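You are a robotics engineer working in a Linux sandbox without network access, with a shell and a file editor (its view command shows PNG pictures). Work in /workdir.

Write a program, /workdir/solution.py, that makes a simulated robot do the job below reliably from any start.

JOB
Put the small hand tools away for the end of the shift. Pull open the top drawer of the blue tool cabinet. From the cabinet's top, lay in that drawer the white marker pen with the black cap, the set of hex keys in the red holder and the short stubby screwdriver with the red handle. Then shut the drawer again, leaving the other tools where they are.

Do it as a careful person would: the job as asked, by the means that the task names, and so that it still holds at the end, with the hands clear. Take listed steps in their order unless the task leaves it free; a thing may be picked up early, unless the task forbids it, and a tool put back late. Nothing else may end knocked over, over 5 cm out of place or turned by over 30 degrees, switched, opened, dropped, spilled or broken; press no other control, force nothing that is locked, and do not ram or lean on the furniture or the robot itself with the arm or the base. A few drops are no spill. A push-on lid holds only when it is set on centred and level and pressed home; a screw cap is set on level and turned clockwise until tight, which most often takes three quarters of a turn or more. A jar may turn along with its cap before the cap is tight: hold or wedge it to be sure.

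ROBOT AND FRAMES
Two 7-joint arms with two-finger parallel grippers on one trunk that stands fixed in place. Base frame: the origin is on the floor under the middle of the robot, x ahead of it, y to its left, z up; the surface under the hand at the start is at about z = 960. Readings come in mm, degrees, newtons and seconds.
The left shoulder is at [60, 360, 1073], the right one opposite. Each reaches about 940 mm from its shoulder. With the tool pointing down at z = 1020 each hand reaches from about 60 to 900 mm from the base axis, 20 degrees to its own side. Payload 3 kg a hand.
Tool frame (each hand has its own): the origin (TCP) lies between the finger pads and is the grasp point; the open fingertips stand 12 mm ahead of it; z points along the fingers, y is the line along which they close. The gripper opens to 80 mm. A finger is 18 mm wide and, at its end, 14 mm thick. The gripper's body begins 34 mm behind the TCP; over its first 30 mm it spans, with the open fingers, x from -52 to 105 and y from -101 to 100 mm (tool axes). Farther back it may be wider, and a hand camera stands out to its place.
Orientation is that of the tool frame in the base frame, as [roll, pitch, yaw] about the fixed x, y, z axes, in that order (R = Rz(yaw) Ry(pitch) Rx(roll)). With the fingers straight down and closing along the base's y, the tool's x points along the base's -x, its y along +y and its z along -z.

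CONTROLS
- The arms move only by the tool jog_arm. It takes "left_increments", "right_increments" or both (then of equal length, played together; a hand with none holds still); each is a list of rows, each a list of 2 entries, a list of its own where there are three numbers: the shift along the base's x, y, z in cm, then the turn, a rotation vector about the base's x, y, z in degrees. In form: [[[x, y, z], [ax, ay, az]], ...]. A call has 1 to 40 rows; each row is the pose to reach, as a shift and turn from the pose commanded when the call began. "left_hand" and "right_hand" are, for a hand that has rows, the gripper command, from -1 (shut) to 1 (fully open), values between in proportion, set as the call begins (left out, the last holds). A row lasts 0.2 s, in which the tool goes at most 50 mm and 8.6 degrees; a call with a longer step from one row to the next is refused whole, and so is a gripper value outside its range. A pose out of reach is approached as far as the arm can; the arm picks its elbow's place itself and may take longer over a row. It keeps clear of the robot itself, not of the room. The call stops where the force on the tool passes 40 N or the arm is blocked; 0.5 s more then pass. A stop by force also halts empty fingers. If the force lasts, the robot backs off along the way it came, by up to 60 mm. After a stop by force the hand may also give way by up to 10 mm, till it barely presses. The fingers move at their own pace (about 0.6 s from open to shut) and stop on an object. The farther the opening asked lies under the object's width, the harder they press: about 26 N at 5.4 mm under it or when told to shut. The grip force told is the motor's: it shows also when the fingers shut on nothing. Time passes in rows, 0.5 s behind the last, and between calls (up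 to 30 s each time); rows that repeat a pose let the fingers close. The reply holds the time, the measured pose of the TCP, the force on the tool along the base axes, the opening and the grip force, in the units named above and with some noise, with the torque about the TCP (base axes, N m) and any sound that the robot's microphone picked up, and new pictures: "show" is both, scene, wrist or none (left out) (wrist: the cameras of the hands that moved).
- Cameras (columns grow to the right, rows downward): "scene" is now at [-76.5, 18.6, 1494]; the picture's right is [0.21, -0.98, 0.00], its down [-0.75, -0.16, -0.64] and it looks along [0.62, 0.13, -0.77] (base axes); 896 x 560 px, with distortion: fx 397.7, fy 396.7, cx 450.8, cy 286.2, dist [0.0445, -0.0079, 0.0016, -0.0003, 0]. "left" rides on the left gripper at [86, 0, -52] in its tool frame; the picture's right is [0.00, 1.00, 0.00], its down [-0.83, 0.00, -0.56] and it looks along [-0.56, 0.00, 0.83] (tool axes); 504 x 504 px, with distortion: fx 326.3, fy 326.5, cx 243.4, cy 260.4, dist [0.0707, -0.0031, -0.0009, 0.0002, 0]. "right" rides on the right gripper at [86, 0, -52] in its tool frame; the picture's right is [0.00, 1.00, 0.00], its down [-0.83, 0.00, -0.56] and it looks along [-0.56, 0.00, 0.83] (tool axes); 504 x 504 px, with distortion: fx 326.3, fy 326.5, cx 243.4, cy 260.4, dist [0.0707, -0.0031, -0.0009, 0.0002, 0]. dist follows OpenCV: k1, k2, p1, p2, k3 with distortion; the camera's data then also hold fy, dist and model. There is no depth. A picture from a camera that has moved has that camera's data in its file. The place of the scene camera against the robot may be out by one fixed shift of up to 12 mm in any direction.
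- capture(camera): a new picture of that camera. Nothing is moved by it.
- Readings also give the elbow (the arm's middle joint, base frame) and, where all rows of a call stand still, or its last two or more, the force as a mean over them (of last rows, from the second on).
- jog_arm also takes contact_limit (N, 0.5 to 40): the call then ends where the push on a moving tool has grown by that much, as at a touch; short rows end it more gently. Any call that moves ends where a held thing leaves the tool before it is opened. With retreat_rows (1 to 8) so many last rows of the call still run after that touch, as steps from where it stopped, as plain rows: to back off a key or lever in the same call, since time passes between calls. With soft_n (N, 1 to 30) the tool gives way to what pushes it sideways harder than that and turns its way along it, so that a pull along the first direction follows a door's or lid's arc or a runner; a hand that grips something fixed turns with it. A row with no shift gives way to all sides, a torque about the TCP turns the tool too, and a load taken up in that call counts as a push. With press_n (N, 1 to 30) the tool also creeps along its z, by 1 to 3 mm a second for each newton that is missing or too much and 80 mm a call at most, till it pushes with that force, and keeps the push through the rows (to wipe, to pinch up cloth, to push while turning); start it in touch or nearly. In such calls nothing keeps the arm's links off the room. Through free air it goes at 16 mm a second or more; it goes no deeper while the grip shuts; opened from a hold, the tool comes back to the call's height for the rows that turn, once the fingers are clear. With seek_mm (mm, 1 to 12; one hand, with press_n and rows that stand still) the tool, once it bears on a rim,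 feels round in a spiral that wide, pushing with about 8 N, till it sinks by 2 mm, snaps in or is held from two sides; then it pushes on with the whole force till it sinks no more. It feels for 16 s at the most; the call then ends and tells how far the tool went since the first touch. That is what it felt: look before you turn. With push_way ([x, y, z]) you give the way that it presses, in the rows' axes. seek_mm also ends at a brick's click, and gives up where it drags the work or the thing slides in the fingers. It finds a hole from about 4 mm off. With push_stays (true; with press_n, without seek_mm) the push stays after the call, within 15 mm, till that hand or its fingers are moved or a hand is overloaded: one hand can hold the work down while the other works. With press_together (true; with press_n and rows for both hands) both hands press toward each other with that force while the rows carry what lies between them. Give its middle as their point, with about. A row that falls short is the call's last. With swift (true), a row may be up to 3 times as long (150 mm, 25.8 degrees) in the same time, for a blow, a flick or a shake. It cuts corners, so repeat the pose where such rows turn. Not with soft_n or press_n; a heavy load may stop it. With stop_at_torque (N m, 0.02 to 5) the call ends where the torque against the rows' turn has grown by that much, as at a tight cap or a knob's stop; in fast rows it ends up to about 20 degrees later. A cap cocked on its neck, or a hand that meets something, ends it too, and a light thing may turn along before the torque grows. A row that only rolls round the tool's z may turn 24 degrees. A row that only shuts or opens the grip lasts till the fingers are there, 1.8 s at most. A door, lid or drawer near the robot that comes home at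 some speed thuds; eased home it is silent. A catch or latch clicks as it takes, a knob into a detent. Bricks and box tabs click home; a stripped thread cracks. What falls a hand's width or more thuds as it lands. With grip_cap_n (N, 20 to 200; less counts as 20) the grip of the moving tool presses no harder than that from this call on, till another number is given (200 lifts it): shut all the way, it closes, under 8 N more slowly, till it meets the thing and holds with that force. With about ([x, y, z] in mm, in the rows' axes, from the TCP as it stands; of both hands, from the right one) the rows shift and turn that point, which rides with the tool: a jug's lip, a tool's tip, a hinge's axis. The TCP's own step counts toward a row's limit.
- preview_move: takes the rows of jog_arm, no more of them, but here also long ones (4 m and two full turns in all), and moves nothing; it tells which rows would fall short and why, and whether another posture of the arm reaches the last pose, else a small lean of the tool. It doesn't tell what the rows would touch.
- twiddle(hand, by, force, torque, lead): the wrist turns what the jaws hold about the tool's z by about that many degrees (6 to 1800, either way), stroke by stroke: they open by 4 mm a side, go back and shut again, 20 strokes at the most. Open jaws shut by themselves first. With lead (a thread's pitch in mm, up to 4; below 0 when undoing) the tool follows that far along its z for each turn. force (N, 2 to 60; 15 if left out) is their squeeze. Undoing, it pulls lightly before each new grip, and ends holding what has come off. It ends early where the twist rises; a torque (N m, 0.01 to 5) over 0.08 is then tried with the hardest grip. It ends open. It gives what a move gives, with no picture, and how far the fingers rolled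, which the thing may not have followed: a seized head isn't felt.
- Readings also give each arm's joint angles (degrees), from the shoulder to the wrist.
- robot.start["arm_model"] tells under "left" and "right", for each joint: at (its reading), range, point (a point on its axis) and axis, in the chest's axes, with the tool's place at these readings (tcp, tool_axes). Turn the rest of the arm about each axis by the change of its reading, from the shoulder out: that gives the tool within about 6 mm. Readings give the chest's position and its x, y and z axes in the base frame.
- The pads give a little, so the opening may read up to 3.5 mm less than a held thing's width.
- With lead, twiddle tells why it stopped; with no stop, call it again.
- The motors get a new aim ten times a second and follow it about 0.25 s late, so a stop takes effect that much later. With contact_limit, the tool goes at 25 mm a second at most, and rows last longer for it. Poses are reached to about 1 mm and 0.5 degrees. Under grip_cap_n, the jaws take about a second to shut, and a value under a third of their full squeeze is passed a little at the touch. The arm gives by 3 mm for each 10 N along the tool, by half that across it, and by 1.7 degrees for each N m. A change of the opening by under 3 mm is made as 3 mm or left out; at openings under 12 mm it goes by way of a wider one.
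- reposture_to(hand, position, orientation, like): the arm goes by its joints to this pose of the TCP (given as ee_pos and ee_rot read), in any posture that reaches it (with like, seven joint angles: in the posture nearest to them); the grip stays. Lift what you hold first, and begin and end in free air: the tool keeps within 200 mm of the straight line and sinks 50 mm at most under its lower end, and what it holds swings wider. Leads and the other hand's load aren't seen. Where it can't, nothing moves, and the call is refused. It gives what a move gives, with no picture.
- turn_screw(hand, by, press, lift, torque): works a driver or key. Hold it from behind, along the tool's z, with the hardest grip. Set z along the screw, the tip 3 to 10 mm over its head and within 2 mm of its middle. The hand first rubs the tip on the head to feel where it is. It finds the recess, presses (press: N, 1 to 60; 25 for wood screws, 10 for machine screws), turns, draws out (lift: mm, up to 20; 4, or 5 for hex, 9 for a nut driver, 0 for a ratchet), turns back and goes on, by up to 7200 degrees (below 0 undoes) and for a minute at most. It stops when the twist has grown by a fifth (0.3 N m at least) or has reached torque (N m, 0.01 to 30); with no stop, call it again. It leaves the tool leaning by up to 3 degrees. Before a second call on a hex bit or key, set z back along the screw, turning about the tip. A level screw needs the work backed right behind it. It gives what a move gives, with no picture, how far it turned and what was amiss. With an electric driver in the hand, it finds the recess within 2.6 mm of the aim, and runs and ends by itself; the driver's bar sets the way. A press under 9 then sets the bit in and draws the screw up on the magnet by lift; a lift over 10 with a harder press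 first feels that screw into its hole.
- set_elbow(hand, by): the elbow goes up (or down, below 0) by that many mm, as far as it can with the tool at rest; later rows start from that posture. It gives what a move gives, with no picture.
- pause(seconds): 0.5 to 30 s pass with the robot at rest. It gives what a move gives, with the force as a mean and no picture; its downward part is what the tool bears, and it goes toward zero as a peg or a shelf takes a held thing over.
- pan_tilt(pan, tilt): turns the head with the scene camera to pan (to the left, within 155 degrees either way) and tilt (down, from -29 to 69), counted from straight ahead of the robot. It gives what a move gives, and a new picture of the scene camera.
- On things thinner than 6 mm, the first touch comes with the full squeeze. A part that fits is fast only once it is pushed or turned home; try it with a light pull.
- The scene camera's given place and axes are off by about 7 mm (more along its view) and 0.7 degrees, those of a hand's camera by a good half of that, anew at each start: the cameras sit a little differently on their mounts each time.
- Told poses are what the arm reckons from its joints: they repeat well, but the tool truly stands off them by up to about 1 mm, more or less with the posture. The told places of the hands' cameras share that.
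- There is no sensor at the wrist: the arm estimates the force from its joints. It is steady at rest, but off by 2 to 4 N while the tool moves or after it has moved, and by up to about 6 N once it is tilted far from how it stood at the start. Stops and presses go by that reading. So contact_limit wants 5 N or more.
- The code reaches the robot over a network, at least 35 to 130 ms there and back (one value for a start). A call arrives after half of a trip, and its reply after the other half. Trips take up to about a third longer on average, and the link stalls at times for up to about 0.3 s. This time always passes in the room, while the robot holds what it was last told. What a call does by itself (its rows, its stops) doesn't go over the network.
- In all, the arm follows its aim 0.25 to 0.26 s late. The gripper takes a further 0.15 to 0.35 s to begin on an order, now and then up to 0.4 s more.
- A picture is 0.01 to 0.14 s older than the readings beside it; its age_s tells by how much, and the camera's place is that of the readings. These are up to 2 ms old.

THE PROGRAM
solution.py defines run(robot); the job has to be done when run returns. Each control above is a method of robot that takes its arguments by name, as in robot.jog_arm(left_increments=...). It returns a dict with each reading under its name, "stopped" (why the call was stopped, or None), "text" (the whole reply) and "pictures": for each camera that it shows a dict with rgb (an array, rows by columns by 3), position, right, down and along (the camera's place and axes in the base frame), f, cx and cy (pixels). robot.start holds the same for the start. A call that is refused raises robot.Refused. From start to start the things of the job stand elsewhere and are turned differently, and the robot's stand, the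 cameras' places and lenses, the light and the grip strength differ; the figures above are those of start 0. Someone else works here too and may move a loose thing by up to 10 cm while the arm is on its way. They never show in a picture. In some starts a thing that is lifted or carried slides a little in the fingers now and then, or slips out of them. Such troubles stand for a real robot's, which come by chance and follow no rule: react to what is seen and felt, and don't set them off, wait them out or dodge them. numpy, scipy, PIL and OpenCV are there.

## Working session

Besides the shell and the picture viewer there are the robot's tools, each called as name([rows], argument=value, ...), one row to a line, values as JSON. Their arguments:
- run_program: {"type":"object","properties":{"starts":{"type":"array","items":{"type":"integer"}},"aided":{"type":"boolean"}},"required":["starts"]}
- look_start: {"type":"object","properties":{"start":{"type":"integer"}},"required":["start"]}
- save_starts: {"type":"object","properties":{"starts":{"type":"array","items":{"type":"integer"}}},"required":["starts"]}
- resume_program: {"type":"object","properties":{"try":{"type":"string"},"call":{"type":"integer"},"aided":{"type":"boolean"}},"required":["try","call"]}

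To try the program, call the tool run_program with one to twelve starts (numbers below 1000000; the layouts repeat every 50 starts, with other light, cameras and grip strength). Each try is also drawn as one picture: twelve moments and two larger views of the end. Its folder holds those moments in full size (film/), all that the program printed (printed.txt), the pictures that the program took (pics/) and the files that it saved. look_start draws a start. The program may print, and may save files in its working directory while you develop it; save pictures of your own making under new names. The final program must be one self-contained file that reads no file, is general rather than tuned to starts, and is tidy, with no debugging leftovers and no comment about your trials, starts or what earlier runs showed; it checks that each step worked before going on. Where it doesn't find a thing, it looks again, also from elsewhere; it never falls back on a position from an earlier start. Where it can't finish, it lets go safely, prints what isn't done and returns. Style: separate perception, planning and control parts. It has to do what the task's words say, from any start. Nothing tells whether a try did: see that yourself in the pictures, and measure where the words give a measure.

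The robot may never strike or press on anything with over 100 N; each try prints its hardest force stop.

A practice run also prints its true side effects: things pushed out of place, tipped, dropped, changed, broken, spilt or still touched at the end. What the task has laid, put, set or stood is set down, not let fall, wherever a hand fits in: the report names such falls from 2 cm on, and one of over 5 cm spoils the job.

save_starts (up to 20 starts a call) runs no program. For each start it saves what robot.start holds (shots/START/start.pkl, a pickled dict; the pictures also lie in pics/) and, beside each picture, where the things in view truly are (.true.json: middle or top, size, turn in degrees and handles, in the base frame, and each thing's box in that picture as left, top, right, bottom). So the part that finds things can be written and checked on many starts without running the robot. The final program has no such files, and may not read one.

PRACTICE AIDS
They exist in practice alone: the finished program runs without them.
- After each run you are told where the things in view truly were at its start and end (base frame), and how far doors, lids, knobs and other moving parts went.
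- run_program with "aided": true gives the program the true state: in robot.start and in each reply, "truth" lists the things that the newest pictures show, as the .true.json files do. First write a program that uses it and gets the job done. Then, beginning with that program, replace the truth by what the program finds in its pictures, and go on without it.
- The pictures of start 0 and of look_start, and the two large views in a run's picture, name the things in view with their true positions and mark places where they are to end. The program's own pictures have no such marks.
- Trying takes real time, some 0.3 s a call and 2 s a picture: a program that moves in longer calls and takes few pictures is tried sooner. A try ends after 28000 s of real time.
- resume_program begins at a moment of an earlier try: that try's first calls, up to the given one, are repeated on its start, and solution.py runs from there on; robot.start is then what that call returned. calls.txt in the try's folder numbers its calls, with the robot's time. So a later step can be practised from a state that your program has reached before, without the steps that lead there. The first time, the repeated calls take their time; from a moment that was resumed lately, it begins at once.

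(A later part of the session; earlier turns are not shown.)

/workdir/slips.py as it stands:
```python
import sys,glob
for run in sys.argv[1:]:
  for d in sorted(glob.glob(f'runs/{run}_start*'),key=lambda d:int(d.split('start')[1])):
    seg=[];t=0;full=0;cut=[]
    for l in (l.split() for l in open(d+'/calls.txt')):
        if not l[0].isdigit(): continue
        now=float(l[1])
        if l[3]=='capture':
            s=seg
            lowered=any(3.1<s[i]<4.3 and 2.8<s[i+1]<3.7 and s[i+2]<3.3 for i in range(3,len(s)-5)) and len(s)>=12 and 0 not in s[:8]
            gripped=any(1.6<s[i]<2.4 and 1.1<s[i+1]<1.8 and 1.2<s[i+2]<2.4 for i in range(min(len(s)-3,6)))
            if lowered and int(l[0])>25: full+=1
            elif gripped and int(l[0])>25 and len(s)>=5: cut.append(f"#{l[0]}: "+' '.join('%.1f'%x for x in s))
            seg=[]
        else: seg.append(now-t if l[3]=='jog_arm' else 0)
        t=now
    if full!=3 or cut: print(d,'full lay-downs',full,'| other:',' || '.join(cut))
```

run_program(starts=[40036,40088,40139,40190,40241,40293,40344,40400,40451,40518,40563,40629])

```text
start 40036: the program ran to its end; ended at 225 s after 98 calls; force stops 0; side effects: none; picture: runs/049_start40036/film.png
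truly, at the start (base frame, mm): top tool cabinet drawer middle [521.0, 50.0, 872.0], slid to 0.0 (shut 0.0, open 375.0); marker pen middle [444.0, -174.0, 969.0], turned 74.0 degrees; hex key set middle [681.0, -222.0, 974.0], turned -157.0 degrees; stubby screwdriver middle [671.0, -39.0, 976.0], turned 143.0 degrees; spirit level middle [568.0, 149.0, 986.0], turned -83.0 degrees; wire brush middle [438.0, 126.0, 980.0], turned -83.0 degrees; flat screwdriver middle [677.0, 193.0, 975.0], turned -95.0 degrees; hex key middle [459.0, 348.0, 962.0], turned 7.0 degrees
truly, at the end (base frame, mm): top tool cabinet drawer middle [521.0, 50.0, 872.0], slid to -0.0 (shut 0.0, open 375.0); marker pen middle [500.0, 49.0, 861.0], turned 0.0 degrees; hex key set middle [495.0, 135.0, 866.0], turned -180.0 degrees; stubby screwdriver middle [477.0, -18.0, 861.0], turned -180.0 degrees; hex key middle [459.0, 348.0, 962.0], turned 7.0 degrees
truly, parts that move: top tool cabinet drawer slides from 0 (shut) to 375 (open) mm: 0 at the start, 0 to 200.4 on the way, -0 at the end; second tool cabinet drawer slides from 0 (shut) to 375 (open) mm: 0 at the start, 0 to 0 on the way, 0 at the end; third tool cabinet drawer slides from 0 (shut) to 375 (open) mm: 0 at the start, 0 to 0 on the way, 0 at the end; fourth tool cabinet drawer slides from 0 (shut) to 375 (open) mm: 0 at the start, 0 to 0 on the way, 0 at the end
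The three tools are in the shut drawer.

start 40088: the program ran to its end; ended at 302 s after 124 calls; force stops 0; side effects: none; picture: runs/049_start40088/film.png
truly, at the start (base frame, mm): top tool cabinet drawer middle [571.0, 50.0, 872.0], slid to 0.0 (shut 0.0, open 375.0); marker pen middle [532.0, -94.0, 969.0], turned -90.0 degrees; hex key set middle [816.0, -195.0, 974.0], turned 175.0 degrees; stubby screwdriver middle [676.0, -130.0, 976.0], turned -147.0 degrees; wire brush middle [488.0, 126.0, 980.0], turned -82.0 degrees; spirit level middle [615.0, 149.0, 986.0], turned -83.0 degrees; hex key middle [509.0, 348.0, 962.0], turned 7.0 degrees; flat screwdriver middle [725.0, 193.0, 975.0], turned -95.0 degrees
truly, at the end (base frame, mm): top tool cabinet drawer middle [571.0, 50.0, 872.0], slid to -0.0 (shut 0.0, open 375.0); marker pen middle [576.0, 49.0, 861.0], turned 0.0 degrees; hex key set middle [590.0, -49.0, 866.0], turned 0.0 degrees; stubby screwdriver middle [616.0, 124.0, 866.0], turned 7.0 degrees; hex key middle [509.0, 348.0, 962.0], turned 7.0 degrees
truly, parts that move: top tool cabinet drawer slides from 0 (shut) to 375 (open) mm: 0 at the start, 0 to 248.6 on the way, -0 at the end; second tool cabinet drawer slides from 0 (shut) to 375 (open) mm: 0 at the start, 0 to 0 on the way, 0 at the end; third tool cabinet drawer slides from 0 (shut) to 375 (open) mm: 0 at the start, 0 to 0 on the way, 0 at the end; fourth tool cabinet drawer slides from 0 (shut) to 375 (open) mm: 0 at the start, 0 to 0 on the way, 0 at the end
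The three tools are in the shut drawer.

start 40139: the program ran to its end; ended at 256 s after 111 calls; force stops 0; side effects: none; picture: runs/049_start40139/film.png
truly, at the start (base frame, mm): top tool cabinet drawer middle [621.0, 50.0, 872.0], slid to 0.0 (shut 0.0, open 375.0); marker pen middle [576.0, -254.0, 969.0], turned 167.0 degrees; hex key set middle [858.0, -179.0, 974.0], turned 157.0 degrees; stubby screwdriver middle [737.0, -186.0, 976.0], turned 83.0 degrees; wire brush middle [538.0, 126.0, 980.0], turned -83.0 degrees; hex key middle [559.0, 348.0, 962.0], turned 7.0 degrees; spirit level middle [713.0, 149.0, 986.0], turned -83.0 degrees; flat screwdriver middle [822.0, 193.0, 975.0], turned -95.0 degrees; second tool cabinet drawer middle [621.0, 50.0, 779.0], slid to 0.0 (shut 0.0, open 375.0)
truly, at the end (base frame, mm): top tool cabinet drawer middle [621.0, 50.0, 872.0], slid to -0.0 (shut 0.0, open 375.0); marker pen middle [646.0, 51.0, 860.0], turned -180.0 degrees; hex key set middle [609.0, -50.0, 866.0], turned 0.0 degrees; stubby screwdriver middle [607.0, 155.0, 869.0], turned 1.0 degrees; hex key middle [559.0, 348.0, 962.0], turned 7.0 degrees
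truly, parts that move: top tool cabinet drawer slides from 0 (shut) to 375 (open) mm: 0 at the start, 0 to 249.2 on the way, -0 at the end; second tool cabinet drawer slides from 0 (shut) to 375 (open) mm: 0 at the start, 0 to 0 on the way, 0 at the end; third tool cabinet drawer slides from 0 (shut) to 375 (open) mm: 0 at the start, 0 to 0 on the way, 0 at the end; fourth tool cabinet drawer slides from 0 (shut) to 375 (open) mm: 0 at the start, 0 to 0 on the way, 0 at the end
The three tools are in the shut drawer.

start 40190: the program ran to its end; ended at 224 s after 93 calls; force stops 0; side effects: none; picture: runs/049_start40190/film.png
truly, at the start (base frame, mm): top tool cabinet drawer middle [571.0, 100.0, 872.0], slid to 0.0 (shut 0.0, open 375.0); marker pen middle [523.0, -124.0, 969.0], turned -20.0 degrees; hex key set middle [655.0, -137.0, 974.0], turned 108.0 degrees; stubby screwdriver middle [799.0, -157.0, 976.0], turned -79.0 degrees; wire brush middle [488.0, 176.0, 980.0], turned -82.0 degrees; hex key middle [509.0, 398.0, 962.0], turned 7.0 degrees; spirit level middle [688.0, 165.0, 986.0], turned -83.0 degrees; flat screwdriver middle [797.0, 209.0, 975.0], turned -95.0 degrees; second tool cabinet drawer middle [571.0, 100.0, 779.0], slid to 0.0 (shut 0.0, open 375.0)
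truly, at the end (base frame, mm): top tool cabinet drawer middle [571.0, 100.0, 872.0], slid to -0.0 (shut 0.0, open 375.0); marker pen middle [575.0, 97.0, 861.0], turned 0.0 degrees; hex key set middle [564.0, -3.0, 866.0], turned 1.0 degrees; stubby screwdriver middle [564.0, 210.0, 868.0], turned 180.0 degrees; hex key middle [509.0, 398.0, 962.0], turned 7.0 degrees
truly, parts that move: top tool cabinet drawer slides from 0 (shut) to 375 (open) mm: 0 at the start, 0 to 247.4 on the way, -0 at the end; second tool cabinet drawer slides from 0 (shut) to 375 (open) mm: 0 at the start, 0 to 0 on the way, 0 at the end; third tool cabinet drawer slides from 0 (shut) to 375 (open) mm: 0 at the start, 0 to 0 on the way, 0 at the end; fourth tool cabinet drawer slides from 0 (shut) to 375 (open) mm: 0 at the start, 0 to 0 on the way, 0 at the end
The three tools are in the shut drawer.

start 40241: the program ran to its end; ended at 316 s after 133 calls; force stops 0; side effects: none; picture: runs/049_start40241/film.png
truly, at the start (base frame, mm): top tool cabinet drawer middle [571.0, 150.0, 872.0], slid to 0.0 (shut 0.0, open 375.0); marker pen middle [582.0, -56.0, 969.0], turned -117.0 degrees; hex key set middle [717.0, -117.0, 974.0], turned 1.0 degrees; stubby screwdriver middle [870.0, -30.0, 976.0], turned 90.0 degrees; hex key middle [509.0, 448.0, 962.0], turned 7.0 degrees; wire brush middle [488.0, 226.0, 980.0], turned -83.0 degrees; spirit level middle [688.0, 226.0, 986.0], turned -83.0 degrees; flat screwdriver middle [797.0, 270.0, 975.0], turned -95.0 degrees
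truly, at the end (base frame, mm): top tool cabinet drawer middle [571.0, 150.0, 872.0], slid to -0.0 (shut 0.0, open 375.0); marker pen middle [575.0, 31.0, 860.0], turned -3.0 degrees; hex key set middle [568.0, 89.0, 866.0], turned 177.0 degrees; stubby screwdriver middle [556.0, 204.0, 868.0], turned 179.0 degrees; hex key middle [509.0, 448.0, 962.0], turned 7.0 degrees
truly, parts that move: top tool cabinet drawer slides from 0 (shut) to 375 (open) mm: 0 at the start, 0 to 249.8 on the way, -0 at the end; second tool cabinet drawer slides from 0 (shut) to 375 (open) mm: 0 at the start, 0 to 0 on the way, 0 at the end; third tool cabinet drawer slides from 0 (shut) to 375 (open) mm: 0 at the start, 0 to 0 on the way, 0 at the end; fourth tool cabinet drawer slides from 0 (shut) to 375 (open) mm: 0 at the start, 0 to 0 on the way, 0 at the end
The three tools are in the shut drawer.

start 40293: the program ran to its end; ended at 246 s after 99 calls; force stops 0; side effects: none; picture: runs/049_start40293/film.png
truly, at the start (base frame, mm): top tool cabinet drawer middle [521.0, 0.0, 872.0], slid to 0.0 (shut 0.0, open 375.0); marker pen middle [512.0, -267.0, 969.0], turned -60.0 degrees; hex key set middle [648.0, -273.0, 974.0], turned -144.0 degrees; stubby screwdriver middle [775.0, 153.0, 976.0], turned 96.0 degrees; spirit level middle [589.0, 99.0, 986.0], turned -83.0 degrees; flat screwdriver middle [698.0, 143.0, 975.0], turned -95.0 degrees; hex key middle [459.0, 298.0, 962.0], turned 7.0 degrees; wire brush middle [438.0, 76.0, 980.0], turned -83.0 degrees
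truly, at the end (base frame, mm): top tool cabinet drawer middle [521.0, 0.0, 872.0], slid to -0.0 (shut 0.0, open 375.0); marker pen middle [502.0, -3.0, 861.0], turned 0.0 degrees; hex key set middle [498.0, 84.0, 866.0], turned 180.0 degrees; stubby screwdriver middle [462.0, -70.0, 869.0], turned -179.0 degrees; hex key middle [459.0, 298.0, 962.0], turned 7.0 degrees
truly, parts that move: top tool cabinet drawer slides from 0 (shut) to 375 (open) mm: 0 at the start, 0 to 199.1 on the way, -0 at the end; second tool cabinet drawer slides from 0 (shut) to 375 (open) mm: 0 at the start, 0 to 0 on the way, 0 at the end; third tool cabinet drawer slides from 0 (shut) to 375 (open) mm: 0 at the start, 0 to 0 on the way, 0 at the end; fourth tool cabinet drawer slides from 0 (shut) to 375 (open) mm: 0 at the start, 0 to 0 on the way, 0 at the end
The three tools are in the shut drawer.

start 40344: the program ran to its end; ended at 303 s after 114 calls; force stops 0; side effects: none; picture: runs/049_start40344/film.png
truly, at the start (base frame, mm): top tool cabinet drawer middle [571.0, 50.0, 872.0], slid to 0.0 (shut 0.0, open 375.0); marker pen middle [615.0, 7.0, 969.0], turned 64.0 degrees; hex key set middle [836.0, -172.0, 974.0], turned -160.0 degrees; stubby screwdriver middle [859.0, 22.0, 976.0], turned 117.0 degrees; hex key middle [509.0, 348.0, 962.0], turned 7.0 degrees; spirit level middle [715.0, 149.0, 986.0], turned -83.0 degrees; wire brush middle [488.0, 126.0, 980.0], turned -82.0 degrees; flat screwdriver middle [824.0, 193.0, 975.0], turned -95.0 degrees
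truly, at the end (base frame, mm): top tool cabinet drawer middle [571.0, 50.0, 872.0], slid to -0.0 (shut 0.0, open 375.0); marker pen middle [576.0, 50.0, 861.0], turned 0.0 degrees; hex key set middle [586.0, 152.0, 866.0], turned -180.0 degrees; stubby screwdriver middle [549.0, -65.0, 869.0], turned -31.0 degrees; hex key middle [509.0, 348.0, 962.0], turned 7.0 degrees
truly, parts that move: top tool cabinet drawer slides from 0 (shut) to 375 (open) mm: 0 at the start, 0 to 248.3 on the way, -0 at the end; second tool cabinet drawer slides from 0 (shut) to 375 (open) mm: 0 at the start, 0 to 0 on the way, 0 at the end; third tool cabinet drawer slides from 0 (shut) to 375 (open) mm: 0 at the start, 0 to 0 on the way, 0 at the end; fourth tool cabinet drawer slides from 0 (shut) to 375 (open) mm: 0 at the start, 0 to 0 on the way, 0 at the end
The three tools are in the shut drawer.

start 40400: the program ran to its end; ended at 226 s after 94 calls; force stops 0; side effects: none; picture: runs/049_start40400/film.png
truly, at the start (base frame, mm): top tool cabinet drawer middle [571.0, 0.0, 872.0], slid to 0.0 (shut 0.0, open 375.0); marker pen middle [495.0, -148.0, 969.0], turned 73.0 degrees; hex key set middle [769.0, -87.0, 974.0], turned -72.0 degrees; stubby screwdriver middle [635.0, -200.0, 976.0], turned -95.0 degrees; spirit level middle [646.0, 99.0, 986.0], turned -83.0 degrees; wire brush middle [488.0, 76.0, 980.0], turned -82.0 degrees; flat screwdriver middle [755.0, 143.0, 975.0], turned -95.0 degrees; hex key middle [509.0, 298.0, 962.0], turned 7.0 degrees
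truly, at the end (base frame, mm): top tool cabinet drawer middle [571.0, 0.0, 872.0], slid to -0.0 (shut 0.0, open 375.0); marker pen middle [576.0, 0.0, 861.0], turned 0.0 degrees; hex key set middle [563.0, -102.0, 866.0], turned 0.0 degrees; stubby screwdriver middle [564.0, 102.0, 869.0], turned -179.0 degrees; hex key middle [509.0, 298.0, 962.0], turned 7.0 degrees
truly, parts that move: top tool cabinet drawer slides from 0 (shut) to 375 (open) mm: 0 at the start, 0 to 249.9 on the way, -0 at the end; second tool cabinet drawer slides from 0 (shut) to 375 (open) mm: 0 at the start, 0 to 0 on the way, 0 at the end; third tool cabinet drawer slides from 0 (shut) to 375 (open) mm: 0 at the start, 0 to 0 on the way, 0 at the end; fourth tool cabinet drawer slides from 0 (shut) to 375 (open) mm: 0 at the start, 0 to 0 on the way, 0 at the end
The three tools are in the shut drawer.

start 40451: the program ran to its end; ended at 272 s after 111 calls; force stops 0; side effects: none; picture: runs/049_start40451/film.png
truly, at the start (base frame, mm): top tool cabinet drawer middle [571.0, 50.0, 872.0], slid to 0.0 (shut 0.0, open 375.0); marker pen middle [588.0, 18.0, 969.0], turned -94.0 degrees; hex key set middle [659.0, -202.0, 974.0], turned 66.0 degrees; stubby screwdriver middle [787.0, -4.0, 976.0], turned 1.0 degrees; spirit level middle [688.0, 115.0, 986.0], turned -83.0 degrees; hex key middle [509.0, 348.0, 962.0], turned 7.0 degrees; flat screwdriver middle [797.0, 159.0, 975.0], turned -95.0 degrees; wire brush middle [488.0, 126.0, 980.0], turned -83.0 degrees
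truly, at the end (base frame, mm): top tool cabinet drawer middle [571.0, 50.0, 872.0], slid to -0.0 (shut 0.0, open 375.0); marker pen middle [570.0, 48.0, 861.0], turned 180.0 degrees; hex key set middle [590.0, -52.0, 866.0], turned 0.0 degrees; hex key middle [509.0, 348.0, 962.0], turned 7.0 degrees
truly, parts that move: top tool cabinet drawer slides from 0 (shut) to 375 (open) mm: 0 at the start, 0 to 249.5 on the way, -0 at the end; second tool cabinet drawer slides from 0 (shut) to 375 (open) mm: 0 at the start, 0 to 0 on the way, 0 at the end; third tool cabinet drawer slides from 0 (shut) to 375 (open) mm: 0 at the start, 0 to 0 on the way, 0 at the end; fourth tool cabinet drawer slides from 0 (shut) to 375 (open) mm: 0 at the start, 0 to 0 on the way, 0 at the end
The three tools are in the shut drawer.

start 40518: the program ran to its end; ended at 251 s after 101 calls; force stops 0; side effects: none; picture: runs/049_start40518/film.png
truly, at the start (base frame, mm): top tool cabinet drawer middle [521.0, 50.0, 872.0], slid to 0.0 (shut 0.0, open 375.0); marker pen middle [494.0, -198.0, 969.0], turned -34.0 degrees; hex key set middle [718.0, -180.0, 974.0], turned -165.0 degrees; stubby screwdriver middle [794.0, -6.0, 976.0], turned -14.0 degrees; hex key middle [459.0, 348.0, 962.0], turned 7.0 degrees; spirit level middle [638.0, 121.0, 986.0], turned -83.0 degrees; wire brush middle [438.0, 126.0, 980.0], turned -83.0 degrees; flat screwdriver middle [747.0, 165.0, 975.0], turned -95.0 degrees
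truly, at the end (base frame, mm): top tool cabinet drawer middle [521.0, 50.0, 872.0], slid to -0.0 (shut 0.0, open 375.0); marker pen middle [496.0, 47.0, 861.0], turned 0.0 degrees; hex key set middle [499.0, 134.0, 866.0], turned -180.0 degrees; stubby screwdriver middle [472.0, -20.0, 869.0], turned -180.0 degrees; hex key middle [459.0, 348.0, 962.0], turned 7.0 degrees
truly, parts that move: top tool cabinet drawer slides from 0 (shut) to 375 (open) mm: 0 at the start, 0 to 199.4 on the way, -0 at the end; second tool cabinet drawer slides from 0 (shut) to 375 (open) mm: 0 at the start, 0 to 0 on the way, 0 at the end; third tool cabinet drawer slides from 0 (shut) to 375 (open) mm: 0 at the start, 0 to 0 on the way, 0 at the end; fourth tool cabinet drawer slides from 0 (shut) to 375 (open) mm: 0 at the start, 0 to 0 on the way, 0 at the end
The three tools are in the shut drawer.

start 40563: the program ran to its end; ended at 321 s after 141 calls; force stops 0; side effects: none; picture: runs/049_start40563/film.png
truly, at the start (base frame, mm): top tool cabinet drawer middle [521.0, 100.0, 872.0], slid to 0.0 (shut 0.0, open 375.0); marker pen middle [508.0, -100.0, 969.0], turned 158.0 degrees; hex key set middle [654.0, -163.0, 974.0], turned 122.0 degrees; stubby screwdriver middle [797.0, -110.0, 976.0], turned 31.0 degrees; wire brush middle [438.0, 176.0, 980.0], turned -83.0 degrees; spirit level middle [638.0, 167.0, 986.0], turned -83.0 degrees; hex key middle [459.0, 398.0, 962.0], turned 7.0 degrees; flat screwdriver middle [747.0, 211.0, 975.0], turned -95.0 degrees
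truly, at the end (base frame, mm): top tool cabinet drawer middle [521.0, 100.0, 872.0], slid to -0.0 (shut 0.0, open 375.0); marker pen middle [503.0, 102.0, 861.0], turned -180.0 degrees; hex key set middle [500.0, 15.0, 866.0], turned 180.0 degrees; stubby screwdriver middle [471.0, 160.0, 861.0], turned 178.0 degrees; hex key middle [459.0, 398.0, 962.0], turned 7.0 degrees
truly, parts that move: top tool cabinet drawer slides from 0 (shut) to 375 (open) mm: 0 at the start, 0 to 200.3 on the way, -0 at the end; second tool cabinet drawer slides from 0 (shut) to 375 (open) mm: 0 at the start, 0 to 0 on the way, 0 at the end; third tool cabinet drawer slides from 0 (shut) to 375 (open) mm: 0 at the start, 0 to 0 on the way, 0 at the end; fourth tool cabinet drawer slides from 0 (shut) to 375 (open) mm: 0 at the start, 0 to 0 on the way, 0 at the end
The three tools are in the shut drawer.

start 40629: the program ran to its end; ended at 324 s after 131 calls; force stops 0; side effects: none; picture: runs/049_start40629/film.png
truly, at the start (base frame, mm): top tool cabinet drawer middle [571.0, 50.0, 872.0], slid to 0.0 (shut 0.0, open 375.0); marker pen middle [610.0, 23.0, 969.0], turned 64.0 degrees; hex key set middle [817.0, -205.0, 974.0], turned 74.0 degrees; stubby screwdriver middle [844.0, -14.0, 976.0], turned -117.0 degrees; hex key middle [509.0, 348.0, 962.0], turned 7.0 degrees; wire brush middle [488.0, 126.0, 980.0], turned -83.0 degrees; spirit level middle [711.0, 149.0, 986.0], turned -83.0 degrees; flat screwdriver middle [820.0, 193.0, 975.0], turned -95.0 degrees
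truly, at the end (base frame, mm): top tool cabinet drawer middle [571.0, 50.0, 872.0], slid to -0.0 (shut 0.0, open 375.0); marker pen middle [575.0, 47.0, 861.0], turned 0.0 degrees; hex key set middle [537.0, -40.0, 866.0], turned 178.0 degrees; stubby screwdriver middle [548.0, 162.0, 869.0], turned 33.0 degrees; hex key middle [509.0, 348.0, 962.0], turned 7.0 degrees
truly, parts that move: top tool cabinet drawer slides from 0 (shut) to 375 (open) mm: 0 at the start, 0 to 248.7 on the way, -0 at the end; second tool cabinet drawer slides from 0 (shut) to 375 (open) mm: 0 at the start, 0 to 0 on the way, 0 at the end; third tool cabinet drawer slides from 0 (shut) to 375 (open) mm: 0 at the start, 0 to 0 on the way, 0 at the end; fourth tool cabinet drawer slides from 0 (shut) to 375 (open) mm: 0 at the start, 0 to 0 on the way, 0 at the end
The three tools are in the shut drawer.
```

View /workdir/runs/049_start40451/film.png

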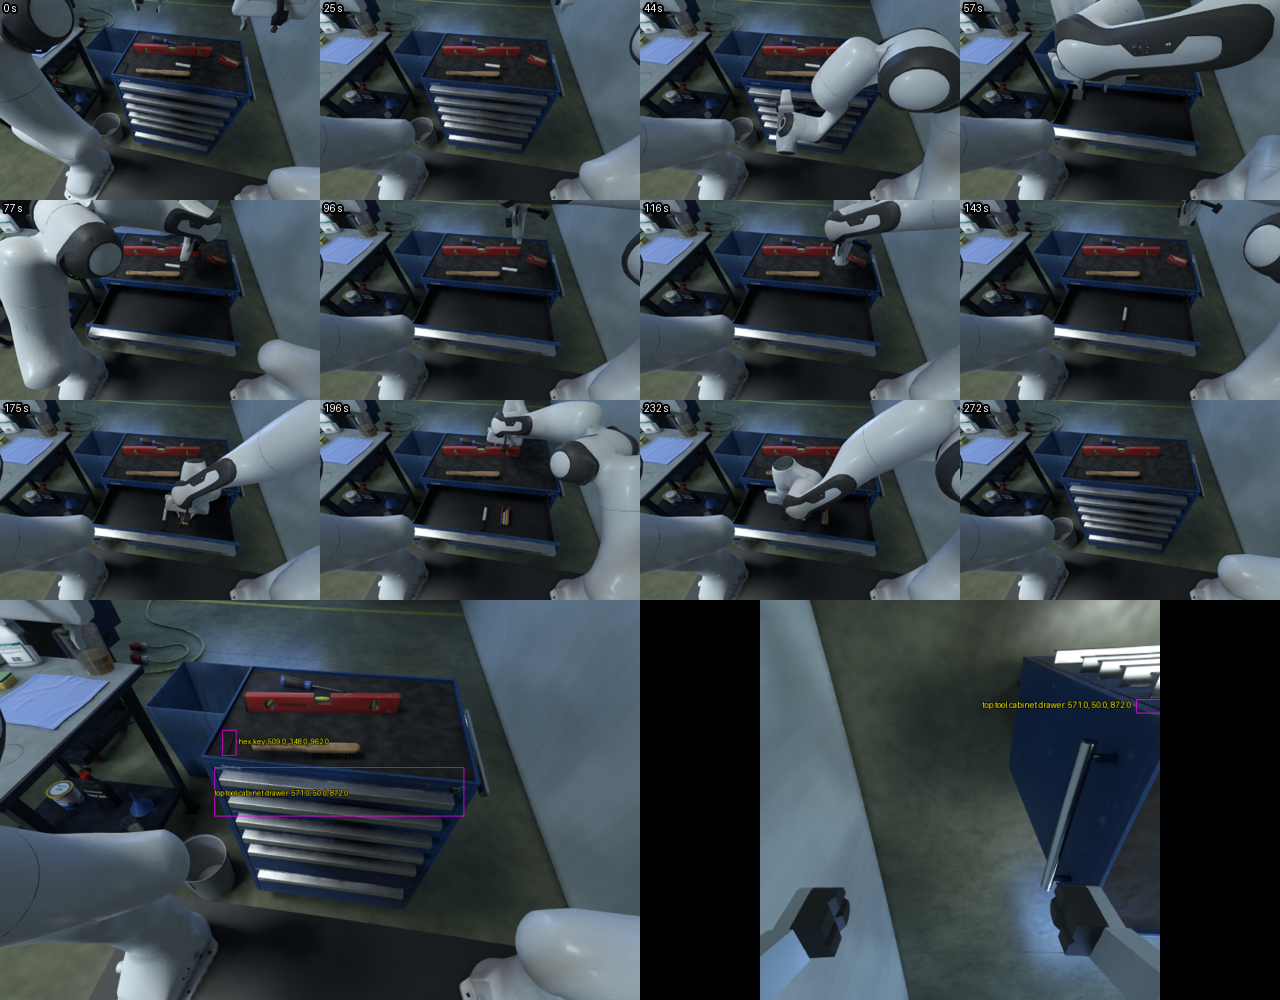

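```bash
cd /workdir && ls runs/049_start40451 runs/049_start40451/pics runs/049_start40451/film; python slips.py 049; cat last.py pics.py
```

```text
runs/049_start40451:
calls.txt
film
film.png
pics
printed.txt
solution.py

runs/049_start40451/film:
00_0s.png
01_25s.png
02_44s.png
03_57s.png
04_77s.png
05_96s.png
06_116s.png
07_143s.png
08_175s.png
09_196s.png
10_232s.png
11_272s.png

runs/049_start40451/pics:
000_left.json
000_left.png
000_right.json
000_right.png
000_scene.json
000_scene.png
001_scene.json
001_scene.png
003_left.json
003_left.png
006_right.json
006_right.png
027_right.json
027_right.png
034_left.json
034_left.png
039_left.json
039_left.png
043_left.json
043_left.png
050_right.json
050_right.png
055_right.json
055_right.png
074_right.json
074_right.png
078_right.json
078_right.png
083_right.json
083_right.png
098_right.json
098_right.png
102_right.json
102_right.png
107_right.json
107_right.png
127_right.json
127_right.png
runs/049_start40088 full lay-downs 3 | other: #80: 1.8 1.3 2.0 1.7 2.3 3.8
runs/049_start40241 full lay-downs 1 | other: #34: 1.8 1.4 2.0 1.7 1.8 1.8 || #52: 2.0 1.4 2.1 1.7 5.8 3.4 1.5 2.0 2.3 || #70: 1.9 1.4 2.0 1.8 5.7 1.4 1.6 2.0 || #99: 2.1 1.3 2.0 1.5 2.0 1.8
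runs/049_start40563 full lay-downs 3 | other: #85: 1.8 1.4 2.0 1.8 3.3 2.7 2.6 || #110: 2.0 1.4 2.0 1.6 2.0 1.5
runs/049_start40629 full lay-downs 2 | other: #68: 1.8 1.3 2.0 1.2 1.8 1.6 1.7 || #81: 1.8 1.7 1.6 1.6 1.9 || #98: 2.0 1.4 1.9 1.8 3.1 4.9 0.8 2.7 1.8 2.1
import sys,glob,cv2,numpy as np
ims=[]
for d in sorted(glob.glob(f'runs/{sys.argv[1]}_start*'),key=lambda d:int(d.split('start')[1])):
    f=sorted(p for p in glob.glob(d+'/pics/*.png') if 'scene' not in p)[-1]
    im=cv2.imread(f);im=(255*(im/255.)**(1/1.4)).astype(np.uint8)
    im=cv2.resize(im,(315,315));cv2.putText(im,d.split('_')[1]+' '+f.split('/')[-1][:-4],(4,14),0,0.45,(0,255,255),1);ims.append(im)
while len(ims)%4: ims.append(ims[0]*0)
cv2.imwrite('v/a.png',np.vstack([np.hstack(ims[i:i+4]) for i in range(0,len(ims),4)]))
import sys,cv2,numpy as np
d=sys.argv[1];ims=[]
for n in sys.argv[2:]:
    im=cv2.imread(f'{d}/pics/{n}.png');im=(255*(im/255.)**(1/1.4)).astype(np.uint8)
    im=cv2.resize(im,(420,420));cv2.putText(im,n,(4,14),0,0.5,(0,255,255),1);ims.append(im)
while len(ims)%3: ims.append(ims[0]*0)
cv2.imwrite('v/a.png',np.vstack([np.hstack(ims[i:i+3]) for i in range(0,len(ims),3)]))
```

```bash
cd /workdir && python last.py 049
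```

```text
(no output)
```

View /workdir/v/a.png

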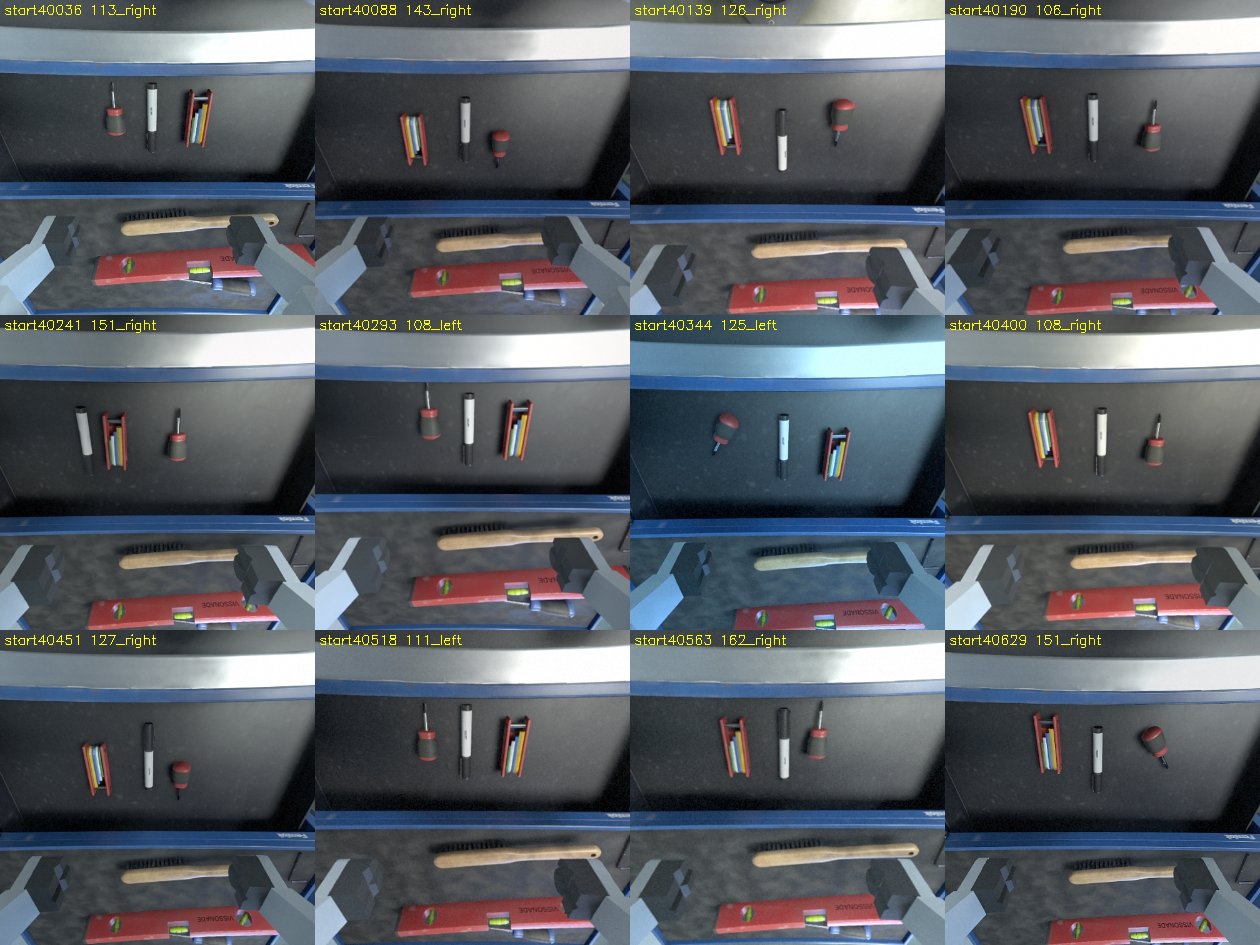

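```bash
cd /workdir && cat runs/049_start40241/calls.txt | awk '{printf "%s %s %s | ", $1,$2,$4} END{print ""}' | fold -w 200; ls runs/049_start40241/pics | grep png | tr '\n' ' '
```

```text
1 1.1 pan_tilt | 2 5.4 jog_arm | 3 5.5 capture | 4 9.4 jog_arm | 5 9.5 capture | 6 24.2 jog_arm | 7 28.0 jog_arm | 8 31.3 reposture_to | 9 33.7 jog_arm | 10 36.9 jog_arm | 11 38.7 jog_arm | 12 40.1 jo
g_arm | 13 42.3 jog_arm | 14 46.5 jog_arm | 15 48.3 jog_arm | 16 50.1 jog_arm | 17 52.5 jog_arm | 18 55.3 reposture_to | 19 56.9 jog_arm | 20 57.0 capture | 21 60.8 reposture_to | 22 62.6 jog_arm | 23
 62.7 capture | 24 65.2 jog_arm | 25 67.0 jog_arm | 26 71.2 jog_arm | 27 71.3 capture | 28 73.1 jog_arm | 29 74.5 jog_arm | 30 76.5 jog_arm | 31 78.2 jog_arm | 32 80.0 jog_arm | 33 81.8 jog_arm | 34 8
1.9 capture | 35 86.7 jog_arm | 36 89.6 reposture_to | 37 91.5 jog_arm | 38 91.6 capture | 39 93.7 jog_arm | 40 95.5 jog_arm | 41 99.7 jog_arm | 42 99.8 capture | 43 101.8 jog_arm | 44 103.2 jog_arm |
 45 105.3 jog_arm | 46 107.0 jog_arm | 47 112.8 jog_arm | 48 116.2 jog_arm | 49 117.7 jog_arm | 50 119.7 jog_arm | 51 122.0 jog_arm | 52 122.0 capture | 53 126.4 jog_arm | 54 129.4 reposture_to | 55 1
33.6 reposture_to | 56 135.4 jog_arm | 57 135.5 capture | 58 137.6 jog_arm | 59 139.4 jog_arm | 60 143.4 jog_arm | 61 143.5 capture | 62 145.4 jog_arm | 63 146.8 jog_arm | 64 148.8 jog_arm | 65 150.6 
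jog_arm | 66 156.3 jog_arm | 67 157.7 jog_arm | 68 159.3 jog_arm | 69 161.3 jog_arm | 70 161.4 capture | 71 170.9 reposture_to | 72 173.5 jog_arm | 73 173.6 capture | 74 178.2 jog_arm | 75 180.0 jog_a
rm | 76 184.2 jog_arm | 77 184.3 capture | 78 186.2 jog_arm | 79 191.2 jog_arm | 80 194.8 jog_arm | 81 197.2 jog_arm | 82 198.8 jog_arm | 83 200.6 jog_arm | 84 200.7 capture | 85 206.1 jog_arm | 86 21
1.1 jog_arm | 87 211.9 jog_arm | 88 212.0 capture | 89 213.8 jog_arm | 90 215.4 jog_arm | 91 219.4 jog_arm | 92 219.5 capture | 93 221.6 jog_arm | 94 222.9 jog_arm | 95 224.9 jog_arm | 96 226.4 jog_ar
m | 97 228.4 jog_arm | 98 230.2 jog_arm | 99 230.3 capture | 100 232.3 jog_arm | 101 232.3 capture | 102 234.2 jog_arm | 103 236.0 jog_arm | 104 240.0 jog_arm | 105 240.1 capture | 106 242.1 jog_arm |
 107 243.5 jog_arm | 108 245.5 jog_arm | 109 247.3 jog_arm | 110 250.2 jog_arm | 111 255.1 jog_arm | 112 258.2 jog_arm | 113 261.6 jog_arm | 114 264.9 jog_arm | 115 267.5 jog_arm | 116 269.3 jog_arm |
 117 271.3 jog_arm | 118 273.3 jog_arm | 119 275.5 jog_arm | 120 277.6 reposture_to | 121 277.7 capture | 122 280.4 jog_arm | 123 282.2 jog_arm | 124 285.0 jog_arm | 125 290.0 jog_arm | 126 295.0 jog_
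arm | 127 297.6 jog_arm | 128 302.6 jog_arm | 129 305.0 jog_arm | 130 306.8 jog_arm | 131 308.8 jog_arm | 132 313.2 jog_arm | 133 315.8 reposture_to | 
000_left.png 000_right.png 000_scene.png 001_scene.png 003_left.png 006_right.png 027_right.png 031_right.png 036_right.png 045_right.png 050_left.png 056_left.png 069_left.png 076_right.png 081_right.png 091_right.png 095_right.png 100_right.png 108_right.png 113_right.png 118_right.png 125_right.png 128_right.png 132_right.png 151_right.png 
```

```bash
cd /workdir && python pics.py runs/049_start40241 $(ls runs/049_start40241/pics | grep png | grep -v scene | sed 's/.png//' | sed -n 5,16p)
```

```text
(no output)
```

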